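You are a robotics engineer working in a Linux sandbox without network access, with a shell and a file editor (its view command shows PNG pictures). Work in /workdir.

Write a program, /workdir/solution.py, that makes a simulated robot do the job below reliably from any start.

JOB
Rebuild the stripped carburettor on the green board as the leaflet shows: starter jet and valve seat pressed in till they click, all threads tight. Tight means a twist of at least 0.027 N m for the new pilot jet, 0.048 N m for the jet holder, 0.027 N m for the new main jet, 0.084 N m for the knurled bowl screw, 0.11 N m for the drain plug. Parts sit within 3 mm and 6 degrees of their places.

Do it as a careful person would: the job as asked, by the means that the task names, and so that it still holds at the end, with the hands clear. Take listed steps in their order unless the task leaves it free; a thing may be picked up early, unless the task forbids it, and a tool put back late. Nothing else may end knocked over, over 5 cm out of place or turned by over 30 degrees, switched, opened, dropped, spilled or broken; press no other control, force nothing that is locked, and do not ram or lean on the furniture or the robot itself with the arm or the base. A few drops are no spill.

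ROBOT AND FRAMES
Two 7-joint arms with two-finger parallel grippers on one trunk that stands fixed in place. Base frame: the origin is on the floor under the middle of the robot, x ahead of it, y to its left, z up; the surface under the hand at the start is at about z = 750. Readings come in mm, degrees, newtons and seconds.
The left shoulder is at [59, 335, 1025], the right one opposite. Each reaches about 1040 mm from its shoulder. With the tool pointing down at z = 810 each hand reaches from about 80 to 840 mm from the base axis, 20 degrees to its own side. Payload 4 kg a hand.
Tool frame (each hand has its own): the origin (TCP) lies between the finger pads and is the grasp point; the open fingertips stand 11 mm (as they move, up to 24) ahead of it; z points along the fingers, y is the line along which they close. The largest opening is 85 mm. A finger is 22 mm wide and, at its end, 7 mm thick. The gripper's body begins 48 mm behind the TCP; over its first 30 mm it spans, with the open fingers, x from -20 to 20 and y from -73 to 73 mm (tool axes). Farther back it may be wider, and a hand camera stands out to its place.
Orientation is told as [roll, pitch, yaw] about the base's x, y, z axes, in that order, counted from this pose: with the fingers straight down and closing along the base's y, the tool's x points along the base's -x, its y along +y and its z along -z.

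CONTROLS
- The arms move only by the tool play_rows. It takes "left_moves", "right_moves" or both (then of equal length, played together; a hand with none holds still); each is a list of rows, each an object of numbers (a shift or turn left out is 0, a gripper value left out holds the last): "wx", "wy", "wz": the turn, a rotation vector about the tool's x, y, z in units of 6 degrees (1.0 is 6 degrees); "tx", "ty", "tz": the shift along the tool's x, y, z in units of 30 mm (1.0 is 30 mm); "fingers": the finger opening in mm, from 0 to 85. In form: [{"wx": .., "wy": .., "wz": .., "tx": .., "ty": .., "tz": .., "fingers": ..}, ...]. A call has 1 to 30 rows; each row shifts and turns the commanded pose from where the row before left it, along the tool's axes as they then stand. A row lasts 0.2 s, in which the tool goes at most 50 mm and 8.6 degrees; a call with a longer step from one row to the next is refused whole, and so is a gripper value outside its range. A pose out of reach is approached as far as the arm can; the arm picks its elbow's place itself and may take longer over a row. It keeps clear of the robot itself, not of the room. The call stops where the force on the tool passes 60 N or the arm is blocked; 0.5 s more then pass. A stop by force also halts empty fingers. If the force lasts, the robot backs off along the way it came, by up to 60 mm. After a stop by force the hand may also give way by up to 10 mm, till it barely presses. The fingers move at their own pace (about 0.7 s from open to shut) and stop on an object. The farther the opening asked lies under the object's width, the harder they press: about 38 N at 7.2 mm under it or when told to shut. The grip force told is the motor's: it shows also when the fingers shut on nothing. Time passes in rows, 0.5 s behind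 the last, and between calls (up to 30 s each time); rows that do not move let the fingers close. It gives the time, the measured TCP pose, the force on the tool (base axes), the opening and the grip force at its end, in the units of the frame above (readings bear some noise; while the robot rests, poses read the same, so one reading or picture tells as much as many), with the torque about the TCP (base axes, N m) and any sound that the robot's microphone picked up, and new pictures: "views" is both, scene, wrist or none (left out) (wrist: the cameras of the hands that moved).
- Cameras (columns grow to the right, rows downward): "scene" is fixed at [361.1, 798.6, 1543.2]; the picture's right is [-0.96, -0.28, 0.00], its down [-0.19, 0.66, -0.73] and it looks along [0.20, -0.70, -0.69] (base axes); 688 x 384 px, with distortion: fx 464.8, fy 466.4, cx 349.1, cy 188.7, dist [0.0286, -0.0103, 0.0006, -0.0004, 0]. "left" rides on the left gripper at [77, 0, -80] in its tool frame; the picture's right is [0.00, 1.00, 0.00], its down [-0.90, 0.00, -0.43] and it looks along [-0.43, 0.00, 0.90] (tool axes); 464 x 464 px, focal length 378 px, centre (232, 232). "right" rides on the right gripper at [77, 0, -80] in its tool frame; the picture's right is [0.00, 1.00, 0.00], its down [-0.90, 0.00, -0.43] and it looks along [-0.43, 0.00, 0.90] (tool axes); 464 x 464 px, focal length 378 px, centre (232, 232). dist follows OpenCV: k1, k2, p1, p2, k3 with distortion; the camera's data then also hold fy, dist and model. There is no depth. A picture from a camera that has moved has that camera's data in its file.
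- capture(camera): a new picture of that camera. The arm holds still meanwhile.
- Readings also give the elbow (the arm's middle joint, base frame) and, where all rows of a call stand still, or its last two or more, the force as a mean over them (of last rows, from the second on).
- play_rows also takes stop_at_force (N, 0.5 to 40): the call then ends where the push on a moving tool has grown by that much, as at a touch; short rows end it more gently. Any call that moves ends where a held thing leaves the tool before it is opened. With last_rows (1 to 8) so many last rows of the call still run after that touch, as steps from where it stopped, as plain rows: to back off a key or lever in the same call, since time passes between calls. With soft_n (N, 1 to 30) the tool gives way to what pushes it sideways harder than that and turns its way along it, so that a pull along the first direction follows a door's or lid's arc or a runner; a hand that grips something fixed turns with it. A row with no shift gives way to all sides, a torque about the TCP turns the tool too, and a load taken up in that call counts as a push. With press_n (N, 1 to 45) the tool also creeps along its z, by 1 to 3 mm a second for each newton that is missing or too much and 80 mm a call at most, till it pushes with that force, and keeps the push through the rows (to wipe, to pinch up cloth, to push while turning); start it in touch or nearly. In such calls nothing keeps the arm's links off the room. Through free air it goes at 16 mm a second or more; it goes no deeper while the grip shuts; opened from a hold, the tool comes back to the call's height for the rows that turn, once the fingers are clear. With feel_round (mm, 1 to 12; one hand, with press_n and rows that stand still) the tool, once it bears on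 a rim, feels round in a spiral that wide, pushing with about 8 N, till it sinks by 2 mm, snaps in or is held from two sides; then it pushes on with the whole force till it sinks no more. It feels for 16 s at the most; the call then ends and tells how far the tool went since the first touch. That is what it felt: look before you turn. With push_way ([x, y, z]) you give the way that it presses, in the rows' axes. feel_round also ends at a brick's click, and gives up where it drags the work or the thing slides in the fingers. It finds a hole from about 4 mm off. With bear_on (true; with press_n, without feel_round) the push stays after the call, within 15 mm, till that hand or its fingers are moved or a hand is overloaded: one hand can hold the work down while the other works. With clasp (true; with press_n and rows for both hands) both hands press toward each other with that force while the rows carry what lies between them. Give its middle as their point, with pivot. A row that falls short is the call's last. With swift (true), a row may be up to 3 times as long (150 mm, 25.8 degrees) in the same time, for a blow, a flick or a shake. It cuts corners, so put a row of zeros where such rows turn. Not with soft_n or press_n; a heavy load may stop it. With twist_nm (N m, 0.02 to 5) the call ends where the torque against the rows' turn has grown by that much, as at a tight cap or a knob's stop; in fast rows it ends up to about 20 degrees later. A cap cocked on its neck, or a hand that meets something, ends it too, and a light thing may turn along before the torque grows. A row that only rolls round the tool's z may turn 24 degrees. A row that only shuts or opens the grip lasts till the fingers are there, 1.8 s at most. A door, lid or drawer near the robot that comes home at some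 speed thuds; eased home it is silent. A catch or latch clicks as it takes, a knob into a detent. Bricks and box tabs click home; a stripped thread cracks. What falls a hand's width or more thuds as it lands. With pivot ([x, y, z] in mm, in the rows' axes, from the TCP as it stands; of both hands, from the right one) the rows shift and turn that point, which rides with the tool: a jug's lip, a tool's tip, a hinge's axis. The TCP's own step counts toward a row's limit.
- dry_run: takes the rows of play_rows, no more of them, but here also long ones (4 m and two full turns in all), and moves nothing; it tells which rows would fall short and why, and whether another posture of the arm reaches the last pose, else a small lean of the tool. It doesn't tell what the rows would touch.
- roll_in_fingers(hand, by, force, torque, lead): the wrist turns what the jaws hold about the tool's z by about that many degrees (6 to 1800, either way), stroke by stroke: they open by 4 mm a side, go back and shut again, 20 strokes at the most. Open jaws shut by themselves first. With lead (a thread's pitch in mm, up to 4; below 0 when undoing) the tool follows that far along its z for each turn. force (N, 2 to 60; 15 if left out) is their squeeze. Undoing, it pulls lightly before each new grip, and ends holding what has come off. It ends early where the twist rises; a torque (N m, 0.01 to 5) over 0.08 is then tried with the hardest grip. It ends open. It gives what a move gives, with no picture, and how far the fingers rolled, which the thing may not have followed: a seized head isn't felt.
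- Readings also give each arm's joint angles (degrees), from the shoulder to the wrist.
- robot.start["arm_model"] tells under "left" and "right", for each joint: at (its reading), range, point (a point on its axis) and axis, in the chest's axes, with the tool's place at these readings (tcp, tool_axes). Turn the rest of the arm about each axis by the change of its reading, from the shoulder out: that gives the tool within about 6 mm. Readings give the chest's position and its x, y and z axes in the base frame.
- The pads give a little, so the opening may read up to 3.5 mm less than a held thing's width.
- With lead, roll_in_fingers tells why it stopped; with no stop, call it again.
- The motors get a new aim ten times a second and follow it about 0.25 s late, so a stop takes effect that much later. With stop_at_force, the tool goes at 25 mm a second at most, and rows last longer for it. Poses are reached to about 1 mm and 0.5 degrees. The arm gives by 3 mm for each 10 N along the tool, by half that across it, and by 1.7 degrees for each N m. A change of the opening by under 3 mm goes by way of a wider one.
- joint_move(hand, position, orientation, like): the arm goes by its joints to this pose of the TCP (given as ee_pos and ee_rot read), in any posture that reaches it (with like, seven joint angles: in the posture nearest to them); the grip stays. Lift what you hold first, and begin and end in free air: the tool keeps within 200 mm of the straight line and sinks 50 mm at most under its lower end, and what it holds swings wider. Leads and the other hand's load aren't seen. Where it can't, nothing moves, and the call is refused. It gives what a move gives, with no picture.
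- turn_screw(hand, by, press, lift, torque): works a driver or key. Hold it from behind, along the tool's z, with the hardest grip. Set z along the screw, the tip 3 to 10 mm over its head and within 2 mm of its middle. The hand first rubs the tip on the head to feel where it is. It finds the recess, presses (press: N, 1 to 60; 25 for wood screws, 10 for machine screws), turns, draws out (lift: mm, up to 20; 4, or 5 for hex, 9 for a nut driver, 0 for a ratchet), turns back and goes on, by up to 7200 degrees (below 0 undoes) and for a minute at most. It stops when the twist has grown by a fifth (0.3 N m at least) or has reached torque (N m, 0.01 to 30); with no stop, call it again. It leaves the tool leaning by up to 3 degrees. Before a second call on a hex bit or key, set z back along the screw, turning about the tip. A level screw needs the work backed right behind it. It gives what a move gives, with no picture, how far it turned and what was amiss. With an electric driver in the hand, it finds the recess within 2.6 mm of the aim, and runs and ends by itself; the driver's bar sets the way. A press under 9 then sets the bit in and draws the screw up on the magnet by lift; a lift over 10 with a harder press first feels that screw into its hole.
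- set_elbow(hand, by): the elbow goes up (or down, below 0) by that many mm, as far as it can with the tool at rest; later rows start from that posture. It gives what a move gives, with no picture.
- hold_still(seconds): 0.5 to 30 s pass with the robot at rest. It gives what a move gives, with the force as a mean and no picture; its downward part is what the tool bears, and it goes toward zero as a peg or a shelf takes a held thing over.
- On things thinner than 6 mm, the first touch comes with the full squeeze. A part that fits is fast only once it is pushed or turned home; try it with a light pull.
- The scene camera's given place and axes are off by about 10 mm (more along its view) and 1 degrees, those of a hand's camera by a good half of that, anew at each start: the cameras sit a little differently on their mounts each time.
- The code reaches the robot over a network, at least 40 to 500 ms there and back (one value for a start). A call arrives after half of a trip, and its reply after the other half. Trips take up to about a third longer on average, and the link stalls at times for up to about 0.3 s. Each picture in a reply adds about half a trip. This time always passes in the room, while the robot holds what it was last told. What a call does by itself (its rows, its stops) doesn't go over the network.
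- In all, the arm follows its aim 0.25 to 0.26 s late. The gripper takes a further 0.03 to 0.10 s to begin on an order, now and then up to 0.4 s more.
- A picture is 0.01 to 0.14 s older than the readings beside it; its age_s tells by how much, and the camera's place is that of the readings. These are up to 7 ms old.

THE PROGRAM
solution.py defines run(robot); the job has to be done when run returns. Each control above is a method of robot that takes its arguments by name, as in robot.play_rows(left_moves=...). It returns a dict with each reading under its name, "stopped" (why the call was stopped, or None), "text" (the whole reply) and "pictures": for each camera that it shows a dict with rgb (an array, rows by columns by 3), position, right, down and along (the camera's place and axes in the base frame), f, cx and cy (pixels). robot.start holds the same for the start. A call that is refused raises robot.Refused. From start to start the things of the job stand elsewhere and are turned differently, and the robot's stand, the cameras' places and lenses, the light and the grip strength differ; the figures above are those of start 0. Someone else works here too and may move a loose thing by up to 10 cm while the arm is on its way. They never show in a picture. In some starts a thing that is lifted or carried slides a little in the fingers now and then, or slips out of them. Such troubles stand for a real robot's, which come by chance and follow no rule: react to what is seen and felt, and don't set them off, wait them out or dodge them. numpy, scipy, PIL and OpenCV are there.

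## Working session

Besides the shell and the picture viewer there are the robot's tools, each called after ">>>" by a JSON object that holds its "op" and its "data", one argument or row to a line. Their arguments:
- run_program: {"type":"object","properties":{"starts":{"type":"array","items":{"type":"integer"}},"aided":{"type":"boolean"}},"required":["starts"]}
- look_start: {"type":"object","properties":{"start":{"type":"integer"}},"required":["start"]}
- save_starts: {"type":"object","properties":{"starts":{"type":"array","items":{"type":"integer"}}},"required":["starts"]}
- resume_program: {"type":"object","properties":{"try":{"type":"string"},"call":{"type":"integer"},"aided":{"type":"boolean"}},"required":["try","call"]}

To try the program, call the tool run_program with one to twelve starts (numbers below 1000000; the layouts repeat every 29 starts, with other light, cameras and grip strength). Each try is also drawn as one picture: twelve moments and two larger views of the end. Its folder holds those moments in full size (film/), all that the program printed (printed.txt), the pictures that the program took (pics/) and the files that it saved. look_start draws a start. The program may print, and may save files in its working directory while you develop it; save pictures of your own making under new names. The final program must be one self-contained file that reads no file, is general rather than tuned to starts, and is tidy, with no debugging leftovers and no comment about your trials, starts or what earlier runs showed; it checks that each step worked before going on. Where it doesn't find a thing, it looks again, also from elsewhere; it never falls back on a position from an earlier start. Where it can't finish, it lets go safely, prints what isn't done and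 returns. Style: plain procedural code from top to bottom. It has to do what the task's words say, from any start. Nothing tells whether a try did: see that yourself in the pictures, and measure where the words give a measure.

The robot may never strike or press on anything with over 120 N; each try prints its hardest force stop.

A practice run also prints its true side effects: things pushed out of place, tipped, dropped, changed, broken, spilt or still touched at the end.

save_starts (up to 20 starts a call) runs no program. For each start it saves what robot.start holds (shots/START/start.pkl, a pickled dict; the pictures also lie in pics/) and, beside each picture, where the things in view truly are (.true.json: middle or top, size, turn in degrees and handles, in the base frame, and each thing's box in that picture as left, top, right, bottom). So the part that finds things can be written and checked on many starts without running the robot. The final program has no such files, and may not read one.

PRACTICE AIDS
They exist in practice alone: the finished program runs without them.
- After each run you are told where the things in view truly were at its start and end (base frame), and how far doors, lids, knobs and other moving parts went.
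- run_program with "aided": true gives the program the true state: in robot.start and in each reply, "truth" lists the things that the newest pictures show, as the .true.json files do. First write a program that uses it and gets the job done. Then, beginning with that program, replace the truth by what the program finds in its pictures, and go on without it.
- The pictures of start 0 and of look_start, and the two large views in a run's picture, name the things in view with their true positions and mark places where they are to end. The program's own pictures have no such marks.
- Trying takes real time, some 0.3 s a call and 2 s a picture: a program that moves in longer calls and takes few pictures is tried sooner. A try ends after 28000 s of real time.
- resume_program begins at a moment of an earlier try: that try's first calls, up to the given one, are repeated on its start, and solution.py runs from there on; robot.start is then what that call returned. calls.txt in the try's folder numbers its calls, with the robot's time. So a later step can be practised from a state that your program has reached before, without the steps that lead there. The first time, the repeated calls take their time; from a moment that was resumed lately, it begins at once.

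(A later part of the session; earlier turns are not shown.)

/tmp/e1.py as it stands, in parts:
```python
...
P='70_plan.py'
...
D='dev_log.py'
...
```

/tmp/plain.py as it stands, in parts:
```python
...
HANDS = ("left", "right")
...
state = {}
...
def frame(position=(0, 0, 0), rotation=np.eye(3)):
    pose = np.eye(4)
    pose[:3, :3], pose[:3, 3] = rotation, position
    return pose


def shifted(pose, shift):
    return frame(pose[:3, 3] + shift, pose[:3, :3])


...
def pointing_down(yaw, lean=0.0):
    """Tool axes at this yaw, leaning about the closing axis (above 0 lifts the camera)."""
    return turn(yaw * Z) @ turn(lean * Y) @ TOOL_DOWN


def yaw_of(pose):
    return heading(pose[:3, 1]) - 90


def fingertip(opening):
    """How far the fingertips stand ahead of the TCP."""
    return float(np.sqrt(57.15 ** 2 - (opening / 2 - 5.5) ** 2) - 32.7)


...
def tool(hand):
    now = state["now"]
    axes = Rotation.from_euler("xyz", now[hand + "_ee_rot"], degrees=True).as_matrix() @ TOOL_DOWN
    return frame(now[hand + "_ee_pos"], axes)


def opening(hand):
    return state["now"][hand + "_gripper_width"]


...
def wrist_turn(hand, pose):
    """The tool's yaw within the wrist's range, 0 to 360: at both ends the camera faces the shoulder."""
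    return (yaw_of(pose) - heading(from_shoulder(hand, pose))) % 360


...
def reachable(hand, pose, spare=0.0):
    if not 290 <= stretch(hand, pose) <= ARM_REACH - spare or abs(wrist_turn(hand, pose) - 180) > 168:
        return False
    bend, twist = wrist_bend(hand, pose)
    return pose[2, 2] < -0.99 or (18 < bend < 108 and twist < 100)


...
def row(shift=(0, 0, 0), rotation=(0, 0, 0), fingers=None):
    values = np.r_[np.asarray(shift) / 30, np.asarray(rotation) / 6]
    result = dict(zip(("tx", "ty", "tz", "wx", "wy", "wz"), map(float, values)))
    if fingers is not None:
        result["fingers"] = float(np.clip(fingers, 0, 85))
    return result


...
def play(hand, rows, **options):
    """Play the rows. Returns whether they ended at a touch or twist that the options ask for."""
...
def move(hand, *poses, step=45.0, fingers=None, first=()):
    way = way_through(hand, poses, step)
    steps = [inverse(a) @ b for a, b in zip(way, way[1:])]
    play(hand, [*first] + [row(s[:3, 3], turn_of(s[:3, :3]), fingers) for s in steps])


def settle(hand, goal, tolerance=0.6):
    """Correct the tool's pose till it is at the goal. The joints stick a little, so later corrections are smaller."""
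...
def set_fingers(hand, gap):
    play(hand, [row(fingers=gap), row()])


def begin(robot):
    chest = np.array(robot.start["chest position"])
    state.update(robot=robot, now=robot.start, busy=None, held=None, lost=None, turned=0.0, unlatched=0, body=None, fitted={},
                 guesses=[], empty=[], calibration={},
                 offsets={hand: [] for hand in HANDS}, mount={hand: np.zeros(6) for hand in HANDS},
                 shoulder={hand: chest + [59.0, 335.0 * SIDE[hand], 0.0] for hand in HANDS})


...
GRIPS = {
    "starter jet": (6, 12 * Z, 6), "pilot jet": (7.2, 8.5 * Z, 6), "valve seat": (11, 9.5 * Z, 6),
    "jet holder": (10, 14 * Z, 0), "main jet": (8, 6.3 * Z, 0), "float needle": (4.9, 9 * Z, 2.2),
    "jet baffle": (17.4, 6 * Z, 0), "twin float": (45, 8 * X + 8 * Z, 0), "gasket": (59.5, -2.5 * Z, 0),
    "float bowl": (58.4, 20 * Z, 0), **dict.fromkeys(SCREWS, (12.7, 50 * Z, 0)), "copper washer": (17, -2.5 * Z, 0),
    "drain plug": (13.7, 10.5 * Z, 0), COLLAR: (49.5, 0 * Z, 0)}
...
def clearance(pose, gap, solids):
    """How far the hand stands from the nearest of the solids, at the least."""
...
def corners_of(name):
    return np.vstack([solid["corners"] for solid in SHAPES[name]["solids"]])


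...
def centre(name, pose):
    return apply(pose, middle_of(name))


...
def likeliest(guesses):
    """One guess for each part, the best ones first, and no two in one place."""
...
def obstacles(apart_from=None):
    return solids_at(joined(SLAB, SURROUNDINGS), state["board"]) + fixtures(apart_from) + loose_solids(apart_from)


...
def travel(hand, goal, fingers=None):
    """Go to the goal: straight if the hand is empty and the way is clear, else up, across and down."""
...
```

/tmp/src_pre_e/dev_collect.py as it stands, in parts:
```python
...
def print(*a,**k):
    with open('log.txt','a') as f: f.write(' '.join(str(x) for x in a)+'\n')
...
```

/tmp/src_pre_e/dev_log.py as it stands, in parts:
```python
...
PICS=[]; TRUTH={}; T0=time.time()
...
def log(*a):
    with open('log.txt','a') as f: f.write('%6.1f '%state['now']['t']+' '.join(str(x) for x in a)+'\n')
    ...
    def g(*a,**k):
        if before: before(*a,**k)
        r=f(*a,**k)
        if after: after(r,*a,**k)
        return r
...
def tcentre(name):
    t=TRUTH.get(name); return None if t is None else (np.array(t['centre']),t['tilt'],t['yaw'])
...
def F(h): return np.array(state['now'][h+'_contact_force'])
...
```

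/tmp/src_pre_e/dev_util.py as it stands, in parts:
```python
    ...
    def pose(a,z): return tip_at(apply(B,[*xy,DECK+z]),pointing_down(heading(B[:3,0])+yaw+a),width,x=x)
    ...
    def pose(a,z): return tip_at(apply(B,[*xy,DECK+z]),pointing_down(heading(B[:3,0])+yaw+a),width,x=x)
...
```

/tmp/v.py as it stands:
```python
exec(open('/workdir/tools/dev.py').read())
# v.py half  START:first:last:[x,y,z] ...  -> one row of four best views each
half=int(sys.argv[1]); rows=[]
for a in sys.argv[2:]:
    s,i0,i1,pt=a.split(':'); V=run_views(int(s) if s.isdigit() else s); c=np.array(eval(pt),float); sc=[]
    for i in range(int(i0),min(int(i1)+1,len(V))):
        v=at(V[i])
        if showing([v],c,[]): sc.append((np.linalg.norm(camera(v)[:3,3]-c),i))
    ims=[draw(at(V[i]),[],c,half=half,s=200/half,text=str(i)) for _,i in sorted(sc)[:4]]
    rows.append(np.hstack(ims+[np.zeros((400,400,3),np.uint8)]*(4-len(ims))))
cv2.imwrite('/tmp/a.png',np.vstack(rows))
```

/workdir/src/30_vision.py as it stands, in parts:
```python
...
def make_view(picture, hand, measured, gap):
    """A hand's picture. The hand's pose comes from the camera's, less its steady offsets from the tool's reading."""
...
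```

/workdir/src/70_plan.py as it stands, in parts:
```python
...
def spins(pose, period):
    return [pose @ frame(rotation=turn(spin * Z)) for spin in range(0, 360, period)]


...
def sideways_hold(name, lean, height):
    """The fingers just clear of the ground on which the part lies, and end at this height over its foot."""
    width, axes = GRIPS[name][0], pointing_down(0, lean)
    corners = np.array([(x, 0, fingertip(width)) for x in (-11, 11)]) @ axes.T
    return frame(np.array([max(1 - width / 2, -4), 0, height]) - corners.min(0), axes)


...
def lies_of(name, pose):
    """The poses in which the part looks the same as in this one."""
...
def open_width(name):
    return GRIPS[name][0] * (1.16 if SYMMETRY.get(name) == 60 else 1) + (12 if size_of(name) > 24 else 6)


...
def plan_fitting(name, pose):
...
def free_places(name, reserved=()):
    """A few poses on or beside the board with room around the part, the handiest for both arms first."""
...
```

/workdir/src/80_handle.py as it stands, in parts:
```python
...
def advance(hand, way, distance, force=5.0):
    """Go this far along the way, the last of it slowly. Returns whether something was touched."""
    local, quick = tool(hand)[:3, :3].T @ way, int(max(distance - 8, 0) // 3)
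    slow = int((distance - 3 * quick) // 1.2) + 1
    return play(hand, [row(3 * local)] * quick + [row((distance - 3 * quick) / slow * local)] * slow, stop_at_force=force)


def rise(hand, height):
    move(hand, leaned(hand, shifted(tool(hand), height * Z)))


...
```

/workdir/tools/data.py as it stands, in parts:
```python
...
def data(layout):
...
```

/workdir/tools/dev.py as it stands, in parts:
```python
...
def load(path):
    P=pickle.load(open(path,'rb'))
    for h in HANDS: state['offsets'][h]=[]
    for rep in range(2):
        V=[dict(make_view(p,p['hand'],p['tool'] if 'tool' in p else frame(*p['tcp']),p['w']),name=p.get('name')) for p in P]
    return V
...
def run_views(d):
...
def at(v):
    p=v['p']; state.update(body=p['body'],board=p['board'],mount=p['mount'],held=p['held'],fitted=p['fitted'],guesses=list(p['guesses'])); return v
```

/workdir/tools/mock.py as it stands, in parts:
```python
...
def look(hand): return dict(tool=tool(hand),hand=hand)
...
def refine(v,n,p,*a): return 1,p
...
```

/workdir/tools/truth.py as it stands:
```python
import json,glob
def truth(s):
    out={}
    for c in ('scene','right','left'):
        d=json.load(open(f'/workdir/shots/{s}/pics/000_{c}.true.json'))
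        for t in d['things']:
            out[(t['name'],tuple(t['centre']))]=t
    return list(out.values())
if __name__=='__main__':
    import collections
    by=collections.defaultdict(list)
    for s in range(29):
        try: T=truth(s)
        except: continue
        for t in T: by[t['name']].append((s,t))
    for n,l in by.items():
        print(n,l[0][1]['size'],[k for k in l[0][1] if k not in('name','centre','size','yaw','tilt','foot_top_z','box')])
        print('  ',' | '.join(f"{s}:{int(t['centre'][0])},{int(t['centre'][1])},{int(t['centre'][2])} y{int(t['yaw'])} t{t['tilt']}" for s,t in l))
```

```bash
cd /workdir; export OMP_NUM_THREADS=1 OPENBLAS_NUM_THREADS=1
cat > /tmp/n.py <<'EOF'
exec(open('/workdir/tools/dev.py').read())
for s,i,n in ((357,62,'jet holder'),(369,35,'valve seat')):
    V=run_views(s); v=at(V[i]); G=likeliest(state['guesses']); g=G.get(n); pose=g['pose']
    print(s,n,centre(n,pose),pose[:3,2],'body',state['body'][:3,3],yaw_of(state['body']),[(k,centre(k,q['pose']).round()) for k,q in G.items() if np.linalg.norm(centre(k,q['pose'])-centre(n,pose))<110])
    length=np.ptp(corners_of(n)[:,2]); solids=obstacles(n); lie=lies_of(n,pose)[0]
    for lean in (30,50,75,90,105):
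      for hold in spins(sideways_hold(n,lean,length*.6-10 if lean>60 else 1),180):
        p=lie@hold; print(lean,[(h,bool(reachable(h,p,2)),round(wrist_turn(h,p))) for h in HANDS],round(clearance(p,GRIPS[n][0],solids),1),round(clearance(p,open_width(n),solids),1))
    places=free_places(n); print([p[:3,3].round() for p in places],[bool(plan_fitting(n,p)) for p in places])
EOF
python3 /tmp/n.py; python3 /tmp/v.py 110 355:34:60:[645,-120,775] 350:27:40:[667,-110,860] 369:63:80:[653,-135,820] 372:1:18:[609,-71,770]
```

```text
357 jet holder [ 552.43 -151.64  766.95] [-0.51 -0.86 -0.01] body [637.06 -13.2  762.68] -61.031542859458334 [('jet baffle', array([559., -65., 768.])), ('float bowl', array([ 583., -197.,  786.])), ('jet holder', array([ 552., -152.,  767.])), ('main jet', array([ 483., -153.,  756.]))]
30 [('left', False, 124), ('right', False, 70)] -19.8 -19.8
30 [('left', False, 304), ('right', False, 250)] -19.8 -19.8
50 [('left', False, 120), ('right', True, 60)] -8.0 -9.2
50 [('left', False, 300), ('right', True, 240)] -8.0 -9.2
75 [('left', False, 111), ('right', True, 47)] -5.2 -9.0
75 [('left', False, 291), ('right', True, 227)] -5.2 -9.0
90 [('left', True, 105), ('right', True, 40)] -5.2 -9.0
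90 [('left', True, 285), ('right', True, 220)] -5.2 -9.0
105 [('left', True, 98), ('right', True, 34)] -5.2 -9.0
105 [('left', True, 278), ('right', True, 214)] -9.1 -9.1
[array([ 535., -115.,  763.]), array([535.,  95., 763.]), array([535., 140., 763.]), array([535., 185., 763.]), array([ 535., -160.,  763.]), array([535., 230., 763.]), array([535., 290., 751.]), array([625., 140., 763.])] [True, True, True, True, True, True, True, True]
369 valve seat [558.61  37.48 767.69] [ 0.61 -0.79  0.  ] body [628.76 -90.93 762.32] -66.2395662104892 [('jet holder', array([611.,  -2., 771.])), ('valve seat', array([559.,  37., 768.]))]
30 [('left', False, 166), ('right', True, 116)] -61.2 -61.2
30 [('left', False, 346), ('right', True, 296)] -61.2 -61.2
50 [('left', False, 164), ('right', True, 110)] -41.5 -41.5
50 [('left', False, 344), ('right', True, 290)] -41.5 -41.5
75 [('left', True, 161), ('right', True, 99)] -23.4 -23.4
75 [('left', True, 341), ('right', True, 279)] -5.2 -5.2
90 [('left', True, 158), ('right', True, 91)] -7.6 -7.6
90 [('left', True, 338), ('right', True, 271)] -5.3 -5.3
105 [('left', True, 155), ('right', True, 83)] -5.3 -5.3
105 [('left', True, 335), ('right', True, 263)] -5.3 -5.3
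[array([535.,  30., 763.]), array([535., 105., 763.]), array([625.,  60., 763.]), array([ 535., -210.,  763.]), array([ 535., -165.,  763.]), array([670.,  60., 763.]), array([550., 150., 763.]), array([ 535., -255.,  763.])] [True, True, True, True, True, False, True, True]
```

View /tmp/a.png

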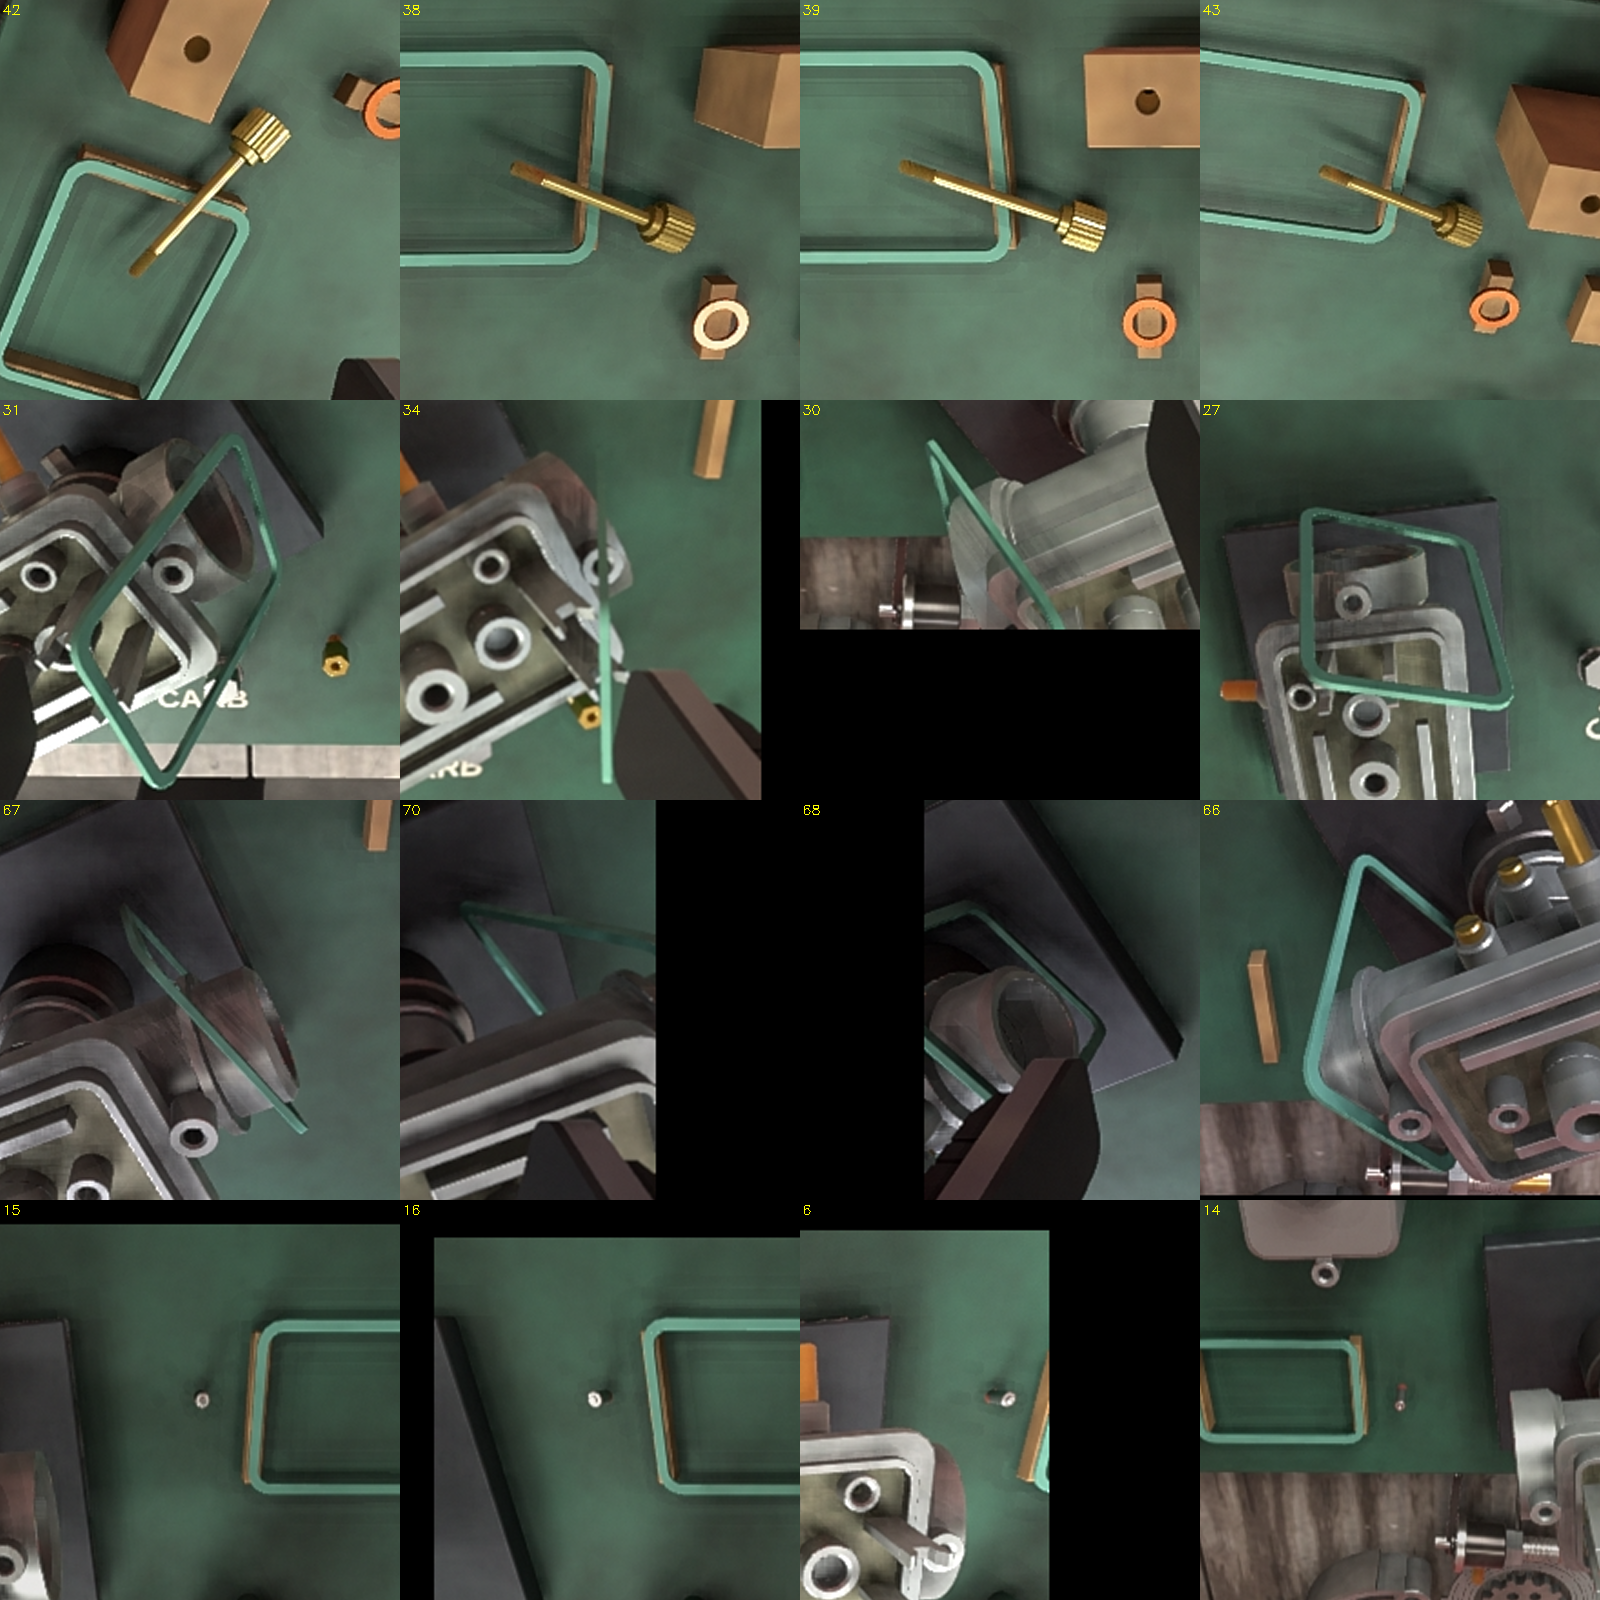

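```bash
cd /workdir; awk '$2>250 && $2<262' runs/029_start348/calls.txt; head -3 runs/029_start348/calls.txt
cat > src/dev_x.py <<'EOF'

# ---- washer ground-pick experiment
def run(robot):
    begin(robot); D=pickle.load(open('/workdir/runs/029_start348/data.pkl','rb')); P=D['pics']; p=P[57]
    state.update(body=p['body'],board=p['board'],mount=p['mount'],fitted=p['fitted'],guesses=p['guesses'],busy='right')
    for q in P[:58]: make_view(dict(q,rgb=np.zeros((4,4,3),np.uint8)),q['hand'],q['tool'],q['w'])
    h='right'; n='copper washer'
    def st(tag): log('    ',tag,'tip z %.1f w %.1f g %.1f F %s'%(tool(h)[2,3]-fingertip(opening(h)),opening(h),state['now'][h+'_grip_force'],F(h)))
    def slow(*ws):
        play(h,[row(fingers=w) for w in ws]+[row()])
    def v_above(dz,w):
        def f(): 
            move(h,shifted(tool(h),(762+dz+fingertip(17)-tool(h)[2,3])*Z)); st('at'); set_fingers(h,w)
        return f
    def v_touch(force,w,steps=None):
        def f():
            advance(h,-Z,6,force); st('touch')
            slow(*steps) if steps else set_fingers(h,w)
        return f
    def v_press(force,w):
        def f():
            advance(h,-Z,6,2); st('touch'); play(h,[row()]*5,press_n=force); st('press'); play(h,[row()]*2+[row(fingers=w)]+[row()]*4,press_n=force)
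        return f
    def v_down(dz,w):
        def f():
            advance(h,-Z,6,2); st('touch'); play(h,[row(dz*Z)]); st('down'); set_fingers(h,w)
        return f
    tests=[('touch,0',v_touch(2,0)),('touch,slow',v_touch(2,0,[20,17,14,11])),('press5,12',v_press(5,12)),('press10,12',v_press(10,12)),('down1.5,12',v_down(1.5,12)),('down3,0',v_down(3,0)),
           ('above.4,12',v_above(.4,12)),('touch,12',v_touch(2,12)),('press3,0',v_press(3,0))]
    for tag,f in tests:
        try:
            c=np.array([561,-146,763.]) if n not in TRUTH else np.array(TRUTH[n]['centre'],float)
            goal=frame([c[0],c[1],762+2+fingertip(17)],pointing_down(-105))
            travel(h,shifted(goal,25*Z),24); settle(h,shifted(goal,25*Z)); v=look(h)
            _,pose=refine([v],n,frame([c[0],c[1],762]),[1,1,.1,.1,.1,1],[]); goal[:2,3]=pose[:2,3]
            move(h,goal); settle(h,goal); log('TEST',tag,pose[:3,3]); f(); st('shut')
            rise(h,20); st('lifted'); look(h); log('     truth',tcentre(n))
            if state['now'][h+'_grip_force']>2 and opening(h)>12:
                move(h,shifted(goal,-.5*Z)); set_fingers(h,24); rise(h,25); look(h)
        except Trouble as e: log('trouble',e)
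    pickle.dump(dict(pics=PICS,start=robot.start),open('data.pkl','wb'))
EOF
./mk dev_log dev_x
```

```text
181 250.7 s play_rows
182 250.8 s capture
183 253.9 s play_rows
184 253.9 s capture
185 255.2 s play_rows
186 258.4 s play_rows
187 258.4 s capture
188 261.6 s play_rows
1 0.9 s play_rows
2 4.5 s play_rows
3 6.5 s play_rows
```

```bash
cd /workdir && ls && wc -l src/*.py && cat mk && cat src/dev_x.py 2>/dev/null | head -80; ls runs | tail -20
```

```text
lg
mk
pics
runs
shots
solution.py
src
start0
tools
v
   240 src/10_base.py
   153 src/20_shapes.py
   114 src/25_models.py
   195 src/30_vision.py
    37 src/40_world.py
   275 src/50_search.py
   213 src/60_travel.py
   232 src/70_plan.py
   405 src/80_handle.py
    89 src/dev_collect.py
    39 src/dev_drop.py
    87 src/dev_log.py
    38 src/dev_survey.py
   212 src/dev_util.py
    41 src/dev_x.py
    57 src/dev_x2.py
  2427 total
#!/bin/sh
cd /workdir && cat src/[0-9]*.py $(for f in "$@"; do echo src/$f.py; done) > solution.py && python3 -c "import solution"

# ---- washer ground-pick experiment
def run(robot):
    begin(robot); D=pickle.load(open('/workdir/runs/029_start348/data.pkl','rb')); P=D['pics']; p=P[57]
    state.update(body=p['body'],board=p['board'],mount=p['mount'],fitted=p['fitted'],guesses=p['guesses'],busy='right')
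    for q in P[:58]: make_view(dict(q,rgb=np.zeros((4,4,3),np.uint8)),q['hand'],q['tool'],q['w'])
    h='right'; n='copper washer'
    def st(tag): log('    ',tag,'tip z %.1f w %.1f g %.1f F %s'%(tool(h)[2,3]-fingertip(opening(h)),opening(h),state['now'][h+'_grip_force'],F(h)))
    def slow(*ws):
        play(h,[row(fingers=w) for w in ws]+[row()])
    def v_above(dz,w):
        def f(): 
            move(h,shifted(tool(h),(762+dz+fingertip(17)-tool(h)[2,3])*Z)); st('at'); set_fingers(h,w)
        return f
    def v_touch(force,w,steps=None):
        def f():
            advance(h,-Z,6,force); st('touch')
            slow(*steps) if steps else set_fingers(h,w)
        return f
    def v_press(force,w):
        def f():
            advance(h,-Z,6,2); st('touch'); play(h,[row()]*5,press_n=force); st('press'); play(h,[row()]*2+[row(fingers=w)]+[row()]*4,press_n=force)
        return f
    def v_down(dz,w):
        def f():
            advance(h,-Z,6,2); st('touch'); play(h,[row(dz*Z)]); st('down'); set_fingers(h,w)
        return f
    tests=[('touch,0',v_touch(2,0)),('touch,slow',v_touch(2,0,[20,17,14,11])),('press5,12',v_press(5,12)),('press10,12',v_press(10,12)),('down1.5,12',v_down(1.5,12)),('down3,0',v_down(3,0)),
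           ('above.4,12',v_above(.4,12)),('touch,12',v_touch(2,12)),('press3,0',v_press(3,0))]
    for tag,f in tests:
        try:
            c=np.array([561,-146,763.]) if n not in TRUTH else np.array(TRUTH[n]['centre'],float)
            goal=frame([c[0],c[1],762+2+fingertip(17)],pointing_down(-105))
            travel(h,shifted(goal,25*Z),24); settle(h,shifted(goal,25*Z)); v=look(h)
            _,pose=refine([v],n,frame([c[0],c[1],762]),[1,1,.1,.1,.1,1],[]); goal[:2,3]=pose[:2,3]
            move(h,goal); settle(h,goal); log('TEST',tag,pose[:3,3]); f(); st('shut')
            rise(h,20); st('lifted'); look(h); log('     truth',tcentre(n))
            if state['now'][h+'_grip_force']>2 and opening(h)>12:
                move(h,shifted(goal,-.5*Z)); set_fingers(h,24); rise(h,25); look(h)
        except Trouble as e: log('trouble',e)
    pickle.dump(dict(pics=PICS,start=robot.start),open('data.pkl','wb'))
028_start332
028_start333
028_start334
028_start337
028_start338
028_start340
028_start343
028_start347
029_start348
029_start349
029_start350
029_start351
029_start352
029_start355
029_start357
029_start360
029_start366
029_start369
029_start372
029_start373
```

>>> {"op": "resume_program", "data": {
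  "try": "029_start348",
  "call": 187,
  "aided": true
}}

```text
start 348: the program ran to its end; ended at 321 s after 76 calls; force stops 2, the hardest at 60 N; side effects: cb board is still touched; picture: runs/030_start348/film.png
truly, at the start (base frame, mm): stripped carburettor body middle [508.0, -23.0, 830.0], turned 150.0 degrees; twin float middle [610.0, 263.0, 769.0], turned 177.0 degrees; jet baffle middle [626.0, -50.0, 768.0], turned -175.0 degrees; bowl gasket middle [655.0, -180.0, 772.0], turned -90.0 degrees; washed float bowl middle [484.0, -199.0, 786.0], turned 60.0 degrees; copper washer middle [605.0, -262.0, 772.0], turned -90.0 degrees; intake collar middle [521.0, -285.0, 787.0], turned 180.0 degrees; new pilot jet middle [648.0, 173.0, 769.0], turned 62.0 degrees; starter jet middle [488.0, 129.0, 772.0], turned 110.0 degrees; float valve seat middle [635.0, 47.0, 769.0], turned 62.0 degrees; jet holder middle [643.0, -18.0, 771.0], turned -62.0 degrees; new main jet middle [677.0, 255.0, 768.0], turned 114.0 degrees; drain plug middle [583.0, -335.0, 771.0], turned -56.0 degrees; knurled bowl screw middle [675.0, -262.0, 793.0], turned -90.0 degrees; knurled bowl screw middle [675.0, -307.0, 793.0], turned -90.0 degrees; green job board middle [590.0, -40.0, 780.0], turned -90.0 degrees
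truly, at the end (base frame, mm): stripped carburettor body middle [508.0, -23.0, 830.0], turned 150.0 degrees; twin float middle [610.0, 263.0, 769.0], turned 177.0 degrees; jet baffle middle [626.0, -50.0, 768.0], turned -175.0 degrees; bowl gasket middle [502.0, -24.0, 885.0], turned -31.0 degrees; washed float bowl middle [655.0, 78.0, 787.0], turned -154.0 degrees; copper washer middle [559.0, -261.0, 763.0], turned -43.0 degrees; intake collar middle [521.0, -285.0, 787.0], turned 180.0 degrees; new pilot jet middle [648.0, 173.0, 769.0], turned 62.0 degrees; starter jet middle [488.0, 129.0, 772.0], turned 110.0 degrees; float valve seat middle [653.0, 49.0, 767.0], turned 155.0 degrees; jet holder middle [643.0, -18.0, 771.0], turned -62.0 degrees; new main jet middle [677.0, 255.0, 768.0], turned 114.0 degrees; drain plug middle [583.0, -335.0, 771.0], turned -56.0 degrees; green job board middle [590.0, -40.0, 780.0], turned -90.0 degrees; fuel tap lever middle [750.0, -97.0, 759.0], turned to 0.0 degrees (shut 0.0, open 90.0); fuel tap middle [774.0, -64.0, 763.0], turned -96.0 degrees
truly, parts that move: fuel tap lever turns from 0 (shut) to 90 (open) degrees: 0 at the start, 0 to 0 on the way, 0 at the end
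```

```bash
cd /workdir && cat src/10_base.py src/20_shapes.py
```

```text
"""Rebuild the stripped carburettor as its leaflet shows. Lengths are in mm, angles in degrees."""
from functools import cache
from itertools import product

import cv2
import numpy as np
from scipy import ndimage
from scipy.spatial import ConvexHull
from scipy.spatial.transform import Rotation

HANDS = ("left", "right")
SIDE = {"left": 1.0, "right": -1.0}
X, Y, Z = np.eye(3)
TOOL_DOWN = np.diag([-1.0, 1.0, -1.0])
CAMERA_PLACE = np.array([77.0, 0.0, -80.0])
CAMERA_AXES = np.array([[0, 1, 0], [-0.9026, 0, -0.4305], [-0.4305, 0, 0.9026]]).T
UPPER_ARM, FOREARM, WRIST_TO_TCP = 420.0, 315.0, 309.5
ARM_REACH = 724.0
BENCH_Z = 750.0
BOARD_Z = 762.0
SAFE_Z = 938.0

state = {}


class Trouble(Exception):
    """A step did not work."""


# ---------------------------------------------------------------- geometry

def unit(v):
    return np.asarray(v, float) / np.linalg.norm(v)


def turn(vector):
    """The rotation matrix for a rotation vector in degrees."""
    return Rotation.from_rotvec(np.asarray(vector, float), degrees=True).as_matrix()


def turn_of(matrix):
    return Rotation.from_matrix(matrix).as_rotvec(degrees=True)


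def align(a, b):
    """The least rotation that takes direction a to direction b."""
    axis = np.cross(a, b)
    size = np.linalg.norm(axis)
    if size < 1e-9:
        return np.eye(3) if np.dot(a, b) > 0 else turn(180 * unit(np.cross(a, [0.6, 0.8, 0.1])))
    return turn(axis / size * np.degrees(np.arctan2(size, np.dot(a, b))))


def angle_between(a, b):
    return float(np.degrees(np.arccos(np.clip(np.dot(unit(a), unit(b)), -1, 1))))


def heading(v):
    return float(np.degrees(np.arctan2(v[1], v[0])))


def wrap(angle, period=360.0):
    return (angle + period / 2) % period - period / 2


def frame(position=(0, 0, 0), rotation=np.eye(3)):
    pose = np.eye(4)
    pose[:3, :3], pose[:3, 3] = rotation, position
    return pose


def shifted(pose, shift):
    return frame(pose[:3, 3] + shift, pose[:3, :3])


def turned(pose, vector, point):
    """The pose after a turn about this point."""
    rotation = turn(vector)
    return frame(point + rotation @ (pose[:3, 3] - point), rotation @ pose[:3, :3])


def apply(pose, points):
    return np.asarray(points, float) @ pose[:3, :3].T + pose[:3, 3]


def inverse(pose):
    return frame(-pose[:3, :3].T @ pose[:3, 3], pose[:3, :3].T)


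def pointing_down(yaw, lean=0.0):
    """Tool axes at this yaw, leaning about the closing axis (above 0 lifts the camera)."""
    return turn(yaw * Z) @ turn(lean * Y) @ TOOL_DOWN


def yaw_of(pose):
    return heading(pose[:3, 1]) - 90


def fingertip(opening):
    """How far the fingertips stand ahead of the TCP."""
    return float(np.sqrt(57.15 ** 2 - (opening / 2 - 5.5) ** 2) - 32.7)


# ---------------------------------------------------------------- arms

def call(name, **arguments):
    try:
        reply = getattr(state["robot"], name)(**arguments)
    except state["robot"].Refused as refusal:
        raise Trouble(f"{name} was refused: {refusal}") from refusal
    if "left_ee_pos" in reply:
        state["now"] = reply
    heard = str(reply.get("heard", ""))
    state["unlatched"] += heard.count("pop") - heard.count("snap")
    return reply


def tool(hand):
    now = state["now"]
    axes = Rotation.from_euler("xyz", now[hand + "_ee_rot"], degrees=True).as_matrix() @ TOOL_DOWN
    return frame(now[hand + "_ee_pos"], axes)


def opening(hand):
    return state["now"][hand + "_gripper_width"]


def from_shoulder(hand, pose):
    return apply(pose, -WRIST_TO_TCP * Z) - state["shoulder"][hand]


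def stretch(hand, pose):
    return float(np.linalg.norm(from_shoulder(hand, pose)))


def nearest_hand(point):
    return min(HANDS, key=lambda hand: np.linalg.norm(point - state["shoulder"][hand]))


def wrist_turn(hand, pose):
    """The tool's yaw within the wrist's range, 0 to 360: at both ends the camera faces the shoulder."""
    return (yaw_of(pose) - heading(from_shoulder(hand, pose))) % 360


def present_wrist_turn(hand):
    by_joint = 180 - SIDE[hand] * state["now"][hand + "_joint angles"][6]
    return by_joint + wrap(wrist_turn(hand, tool(hand)) - by_joint)


def wrist_bend(hand, pose):
    """With the elbow up: the angle from the forearm to the tool, and how far that bend is out of the arm's plane."""
    way, span = unit(from_shoulder(hand, pose)), stretch(hand, pose)
    along = (UPPER_ARM ** 2 - FOREARM ** 2 + span ** 2) / (2 * span)
    forearm = (span - along) * way - np.sqrt(max(UPPER_ARM ** 2 - along ** 2, 0)) * unit(Z - way[2] * way)
    return angle_between(forearm, pose[:3, 2]), angle_between(np.cross(forearm, pose[:3, 2]), np.cross(Z, way))


def reachable(hand, pose, spare=0.0):
    if not 290 <= stretch(hand, pose) <= ARM_REACH - spare or abs(wrist_turn(hand, pose) - 180) > 168:
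        return False
    bend, twist = wrist_bend(hand, pose)
    return pose[2, 2] < -0.99 or (18 < bend < 108 and twist < 100)


def leaned(hand, pose, point=None):
    """The pose, leaned outward about the point (or the TCP) as far as the arm needs to reach it."""
    point = pose[:3, 3] if point is None else point
    axis = unit(np.cross(point - state["shoulder"][hand], Z))
    for lean in range(46):
        result = turned(pose, lean * axis, point)
        if stretch(hand, result) <= ARM_REACH - 2:
            break
    return result


def row(shift=(0, 0, 0), rotation=(0, 0, 0), fingers=None):
    values = np.r_[np.asarray(shift) / 30, np.asarray(rotation) / 6]
    result = dict(zip(("tx", "ty", "tz", "wx", "wy", "wz"), map(float, values)))
    if fingers is not None:
        result["fingers"] = float(np.clip(fingers, 0, 85))
    return result


def way_through(hand, poses, step):
    """Poses a row apart along straight lines; the tool turns the way that the wrist's range allows."""
    way, wrist = [tool(hand)], present_wrist_turn(hand)
    for end in poses:
        start = way[-1]
        spin = wrap(yaw_of(end) - yaw_of(start))
        wrist += spin - wrap(heading(from_shoulder(hand, end)) - heading(from_shoulder(hand, start)))
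        if abs(spin) >= 5:
            spin, wrist = spin + wrist_turn(hand, end) - wrist, wrist_turn(hand, end)
        shift, lean = end[:3, 3] - start[:3, 3], turn_of(align(start[:3, 2], end[:3, 2]))
        roll = wrap(heading(end[:3, 0] @ turn(lean) @ start[:3, :3]) + spin) - spin
        count = int(max(np.linalg.norm(shift) / step, np.hypot(roll, np.linalg.norm(lean)) / 8.3)) + 1
        way += [frame(start[:3, 3] + s * shift, turn(s * lean) @ start[:3, :3] @ turn(s * roll * Z))
                for s in np.linspace(0, 1, count + 1)[1:]]
    return way


def play(hand, rows, **options):
    """Play the rows. Returns whether they ended at a touch or twist that the options ask for."""
    for first in range(0, len(rows), 30):
        stopped = call("play_rows", **{hand + "_moves": rows[first:first + 30]}, **options)["stopped"]
        if stopped and not options:
            raise Trouble(stopped)
        if stopped:
            return True
    return False


def move(hand, *poses, step=45.0, fingers=None, first=()):
    way = way_through(hand, poses, step)
    steps = [inverse(a) @ b for a, b in zip(way, way[1:])]
    play(hand, [*first] + [row(s[:3, 3], turn_of(s[:3, :3]), fingers) for s in steps])


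def settle(hand, goal, tolerance=0.6):
    """Correct the tool's pose till it is at the goal. The joints stick a little, so later corrections are smaller."""
    for share in (1.0, 0.7, 0.5, 0.0):
        miss = inverse(tool(hand)) @ goal
        shift, rotation = miss[:3, 3], turn_of(miss[:3, :3])
        if max(np.linalg.norm(shift), np.linalg.norm(rotation)) < (tolerance if share else 3):
            return
        share = 1.0 if np.linalg.norm(shift) > 2.5 else share
        move(hand, tool(hand) @ frame(share * shift, turn(share * rotation)))
    if np.linalg.norm(tool(hand)[:3, 3] - goal[:3, 3]) > 3:
        raise Trouble("the arm does not reach its goal")


def set_fingers(hand, gap):
    play(hand, [row(fingers=gap), row()])


def begin(robot):
    chest = np.array(robot.start["chest position"])
    state.update(robot=robot, now=robot.start, busy=None, held=None, lost=None, turned=0.0, unlatched=0, body=None, fitted={},
                 guesses=[], empty=[], calibration={},
                 offsets={hand: [] for hand in HANDS}, mount={hand: np.zeros(6) for hand in HANDS},
                 shoulder={hand: chest + [59.0, 335.0 * SIDE[hand], 0.0] for hand in HANDS})


# ---------------------------------------------------------------- shapes
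# A shape is a set of convex solids, with points along every edge that a picture can show.

def ring(diameter, x=0.0, y=0.0, sides=24):
    a = np.arange(sides) * 2 * np.pi / sides
    return np.c_[x + diameter / 2 * np.cos(a), y + diameter / 2 * np.sin(a)]


def hexagon(across_flats):
    return ring(across_flats / np.cos(np.pi / 6), sides=6)


def rectangle(x0, x1, y0, y1, radius=0.0):
    corners = [(x1 - radius, y1 - radius), (x0 + radius, y1 - radius),
               (x0 + radius, y0 + radius), (x1 - radius, y0 + radius)]
    if not radius:
        return np.array(corners, float)
    return np.array([(x + radius * np.cos(a), y + radius * np.sin(a)) for i, (x, y) in enumerate(corners)
                     for a in (i + np.linspace(0, 1, 4)) * np.pi / 2])


def convex(planes, corners):
    middle = (corners.min(0) + corners.max(0)) / 2
    return {"planes": planes, "corners": corners, "ball": np.r_[middle, np.linalg.norm(corners - middle, axis=1).max()]}


def edge(a, b, normal_1, normal_2, sharp, spacing):
    """Rows of: point, tangent, the normals of both faces, sharpness, length stood for."""
    length = np.linalg.norm(b - a)
    count = int(np.ceil(length / spacing))
    points = a + (np.arange(count)[:, None] + 0.5) / count * (b - a)
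    return np.c_[points, np.tile(np.r_[(b - a) / length, normal_1, normal_2, sharp, length / count], (count, 1))]


def mark(outline, z, normal=Z, spacing=2.0):
    """A closed line on a flat face, such as the mouth of a hole."""
    corners = np.c_[outline, np.full(len(outline), z)]
    lines = [edge(a, b, normal, normal, 1, spacing) for a, b in zip(corners, np.roll(corners, -1, 0))]
    return {"edges": np.vstack(lines), "solids": []}


def prism(outline, z0, z1, spacing=1.5, sharp=True):
    low = np.c_[outline, np.full(len(outline), z0)]
    ahead, rise = np.roll(low, -1, 0), (z1 - z0) * Z
    normals = np.array([unit(np.cross(b - a, Z)) for a, b in zip(low, ahead)])
    lines = []
    for a, b, normal, before in zip(low, ahead, normals, np.roll(normals, 1, 0)):
        lines += [edge(a, b, normal, -Z, sharp, spacing), edge(a + rise, b + rise, normal, Z, sharp, spacing),
                  edge(a, a + rise, normal, before, sharp and normal @ before < 0.4, spacing)]
    planes = np.vstack([np.c_[normals, (normals * low).sum(1)], [0, 0, 1, z1], [0, 0, -1, -z0]])
    return {"edges": np.vstack(lines), "solids": [convex(planes, np.vstack([low, low + rise]))]}


def box(x0, x1, y0, y1, z0, z1, spacing=3.0):
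    return prism(rectangle(x0, x1, min(y0, y1), max(y0, y1)), z0, z1, spacing)


def rounded_box(x0, x1, y0, y1, z0, z1, radius):
    """A box with rounded edges, of which pictures show only the outline."""
    low, high = np.array([x0, min(y0, y1), z0]) + radius, np.array([x1, max(y0, y1), z1]) - radius
    eighth = [unit(v) for v in ((1, 0, 0), (0, 1, 0), (0, 0, 1), (1, 1, 0), (1, 0, 1), (0, 1, 1), (1, 1, 1))]
    corners = np.array([np.where(np.array(signs) > 0, high, low) + radius * v * signs
                        for signs in product((-1, 1), repeat=3) for v in eighth])
    hull = ConvexHull(corners)
    normals = hull.equations[:, :3]
    lines = [edge(*corners[np.delete(face, k)], normals[i], normals[j], 0, 2.0)
             for i, face in enumerate(hull.simplices) for k, j in enumerate(hull.neighbors[i])
             if i < j and normals[i] @ normals[j] < 0.9999]
    planes = np.unique(np.round(hull.equations * [1, 1, 1, -1], 5), axis=0)
    return {"edges": np.vstack(lines), "solids": [convex(planes, corners)]}


def joined(*shapes):
    return {"edges": np.vstack([s["edges"] for s in shapes]), "solids": [b for s in shapes for b in s["solids"]]}


def unlined(shape):
    """The shape as something that only hides and obstructs."""
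    return {"edges": shape["edges"][:0], "solids": shape["solids"]}


def solids_at(shape, pose):
    solids = []
    for solid in shape["solids"]:
        normals = solid["planes"][:, :3] @ pose[:3, :3].T
        planes = np.c_[normals, solid["planes"][:, 3] + normals @ pose[:3, 3]]
        solids.append(convex(planes, apply(pose, solid["corners"])))
    return solids


def placed(shape, pose):
    edges = shape["edges"].copy()
    edges[:, :3] = apply(pose, edges[:, :3])
    edges[:, 3:12] = (edges[:, 3:12].reshape(-1, 3) @ pose[:3, :3].T).reshape(-1, 9)
    return {"edges": edges, "solids": solids_at(shape, pose)}


def near_line(solids, start, end, distance):
    """Those solids that may come within this distance of the line."""
    balls, way = np.array([solid["ball"] for solid in solids]).reshape(-1, 4), end - start
    along = np.clip((balls[:, :3] - start) @ way / (way @ way + 1e-9), 0, 1)
    apart = np.linalg.norm(balls[:, :3] - start - along[:, None] * way, axis=1) - balls[:, 3]
    return [solids[i] for i in np.nonzero(apart < distance)[0]]


def hidden(points, eye, solids, margin=-0.2):
    """Which points have a solid between themselves and the eye."""
    result = np.zeros(len(points), bool)
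    if not len(points) or not solids:
        return result
    middle = points.mean(0)
    for solid in near_line(solids, middle, eye, np.linalg.norm(points - middle, axis=1).max() + abs(margin)):
        normals, offsets = solid["planes"][:, :3], solid["planes"][:, 3:] + margin
        outside = normals @ points.T - offsets
        rate = (normals @ eye)[:, None] - offsets - outside + 1e-9
        crossing = -outside / rate
        result |= np.where(rate < 0, crossing, 0).max(0).clip(0) < np.where(rate > 0, crossing, 1).min(0).clip(None, 1)
    return result


def finger_blocks(gap):
    """The fingers and their links in the tool frame, at this opening: x, y and z ranges."""
    tip, half = fingertip(gap), gap / 2
    return [block for s in (-1, 1) for block in (
        (-11, 11, s * half, s * (half + 7), tip - 38, tip),
        (-8, 8, s * half, s * (half + 10.5), tip - 12, tip - 5.5),
        (-8, 8, s * half, s * (half + 13), tip - 40, tip - 11),
        (-19.5, 19.5, s * half, s * (half + 16), -50, tip - 38),
        (-14, 14, s * half, s * (half * 0.75 + 42), -50, tip - 44))]


def block_solid(x0, x1, y0, y1, z0, z1):
    low, high = np.array([x0, min(y0, y1), z0], float), np.array([x1, max(y0, y1), z1], float)
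    corners = np.array([[x, y, z] for x in (x0, x1) for y in (y0, y1) for z in (z0, z1)], float)
    return convex(np.r_[np.c_[np.eye(3), high], np.c_[-np.eye(3), -low]], corners)


def blocks(*ranges):
    """Boxes that only hide and obstruct."""
    return {"edges": np.zeros((0, 14)), "solids": [block_solid(*r) for r in ranges]}


Z_TO_X = frame(rotation=turn(90 * Y))
FINGER_STRIP = placed(mark(rectangle(0, 34.35, -2.63, 2.63), 0.0, spacing=1.0), Z_TO_X)


def turned_part(*sections, bore=0.0):
    """A part made of (outline, top) sections stacked from its foot, with a hole in its top."""
    tops = [0.0] + [top for _, top in sections]
    pieces = [prism(outline, z0, z1, 0.8) for (outline, z1), z0 in zip(sections, tops)]
    return joined(*pieces, *([mark(ring(bore), tops[-1], spacing=0.8)] if bore else []))
```

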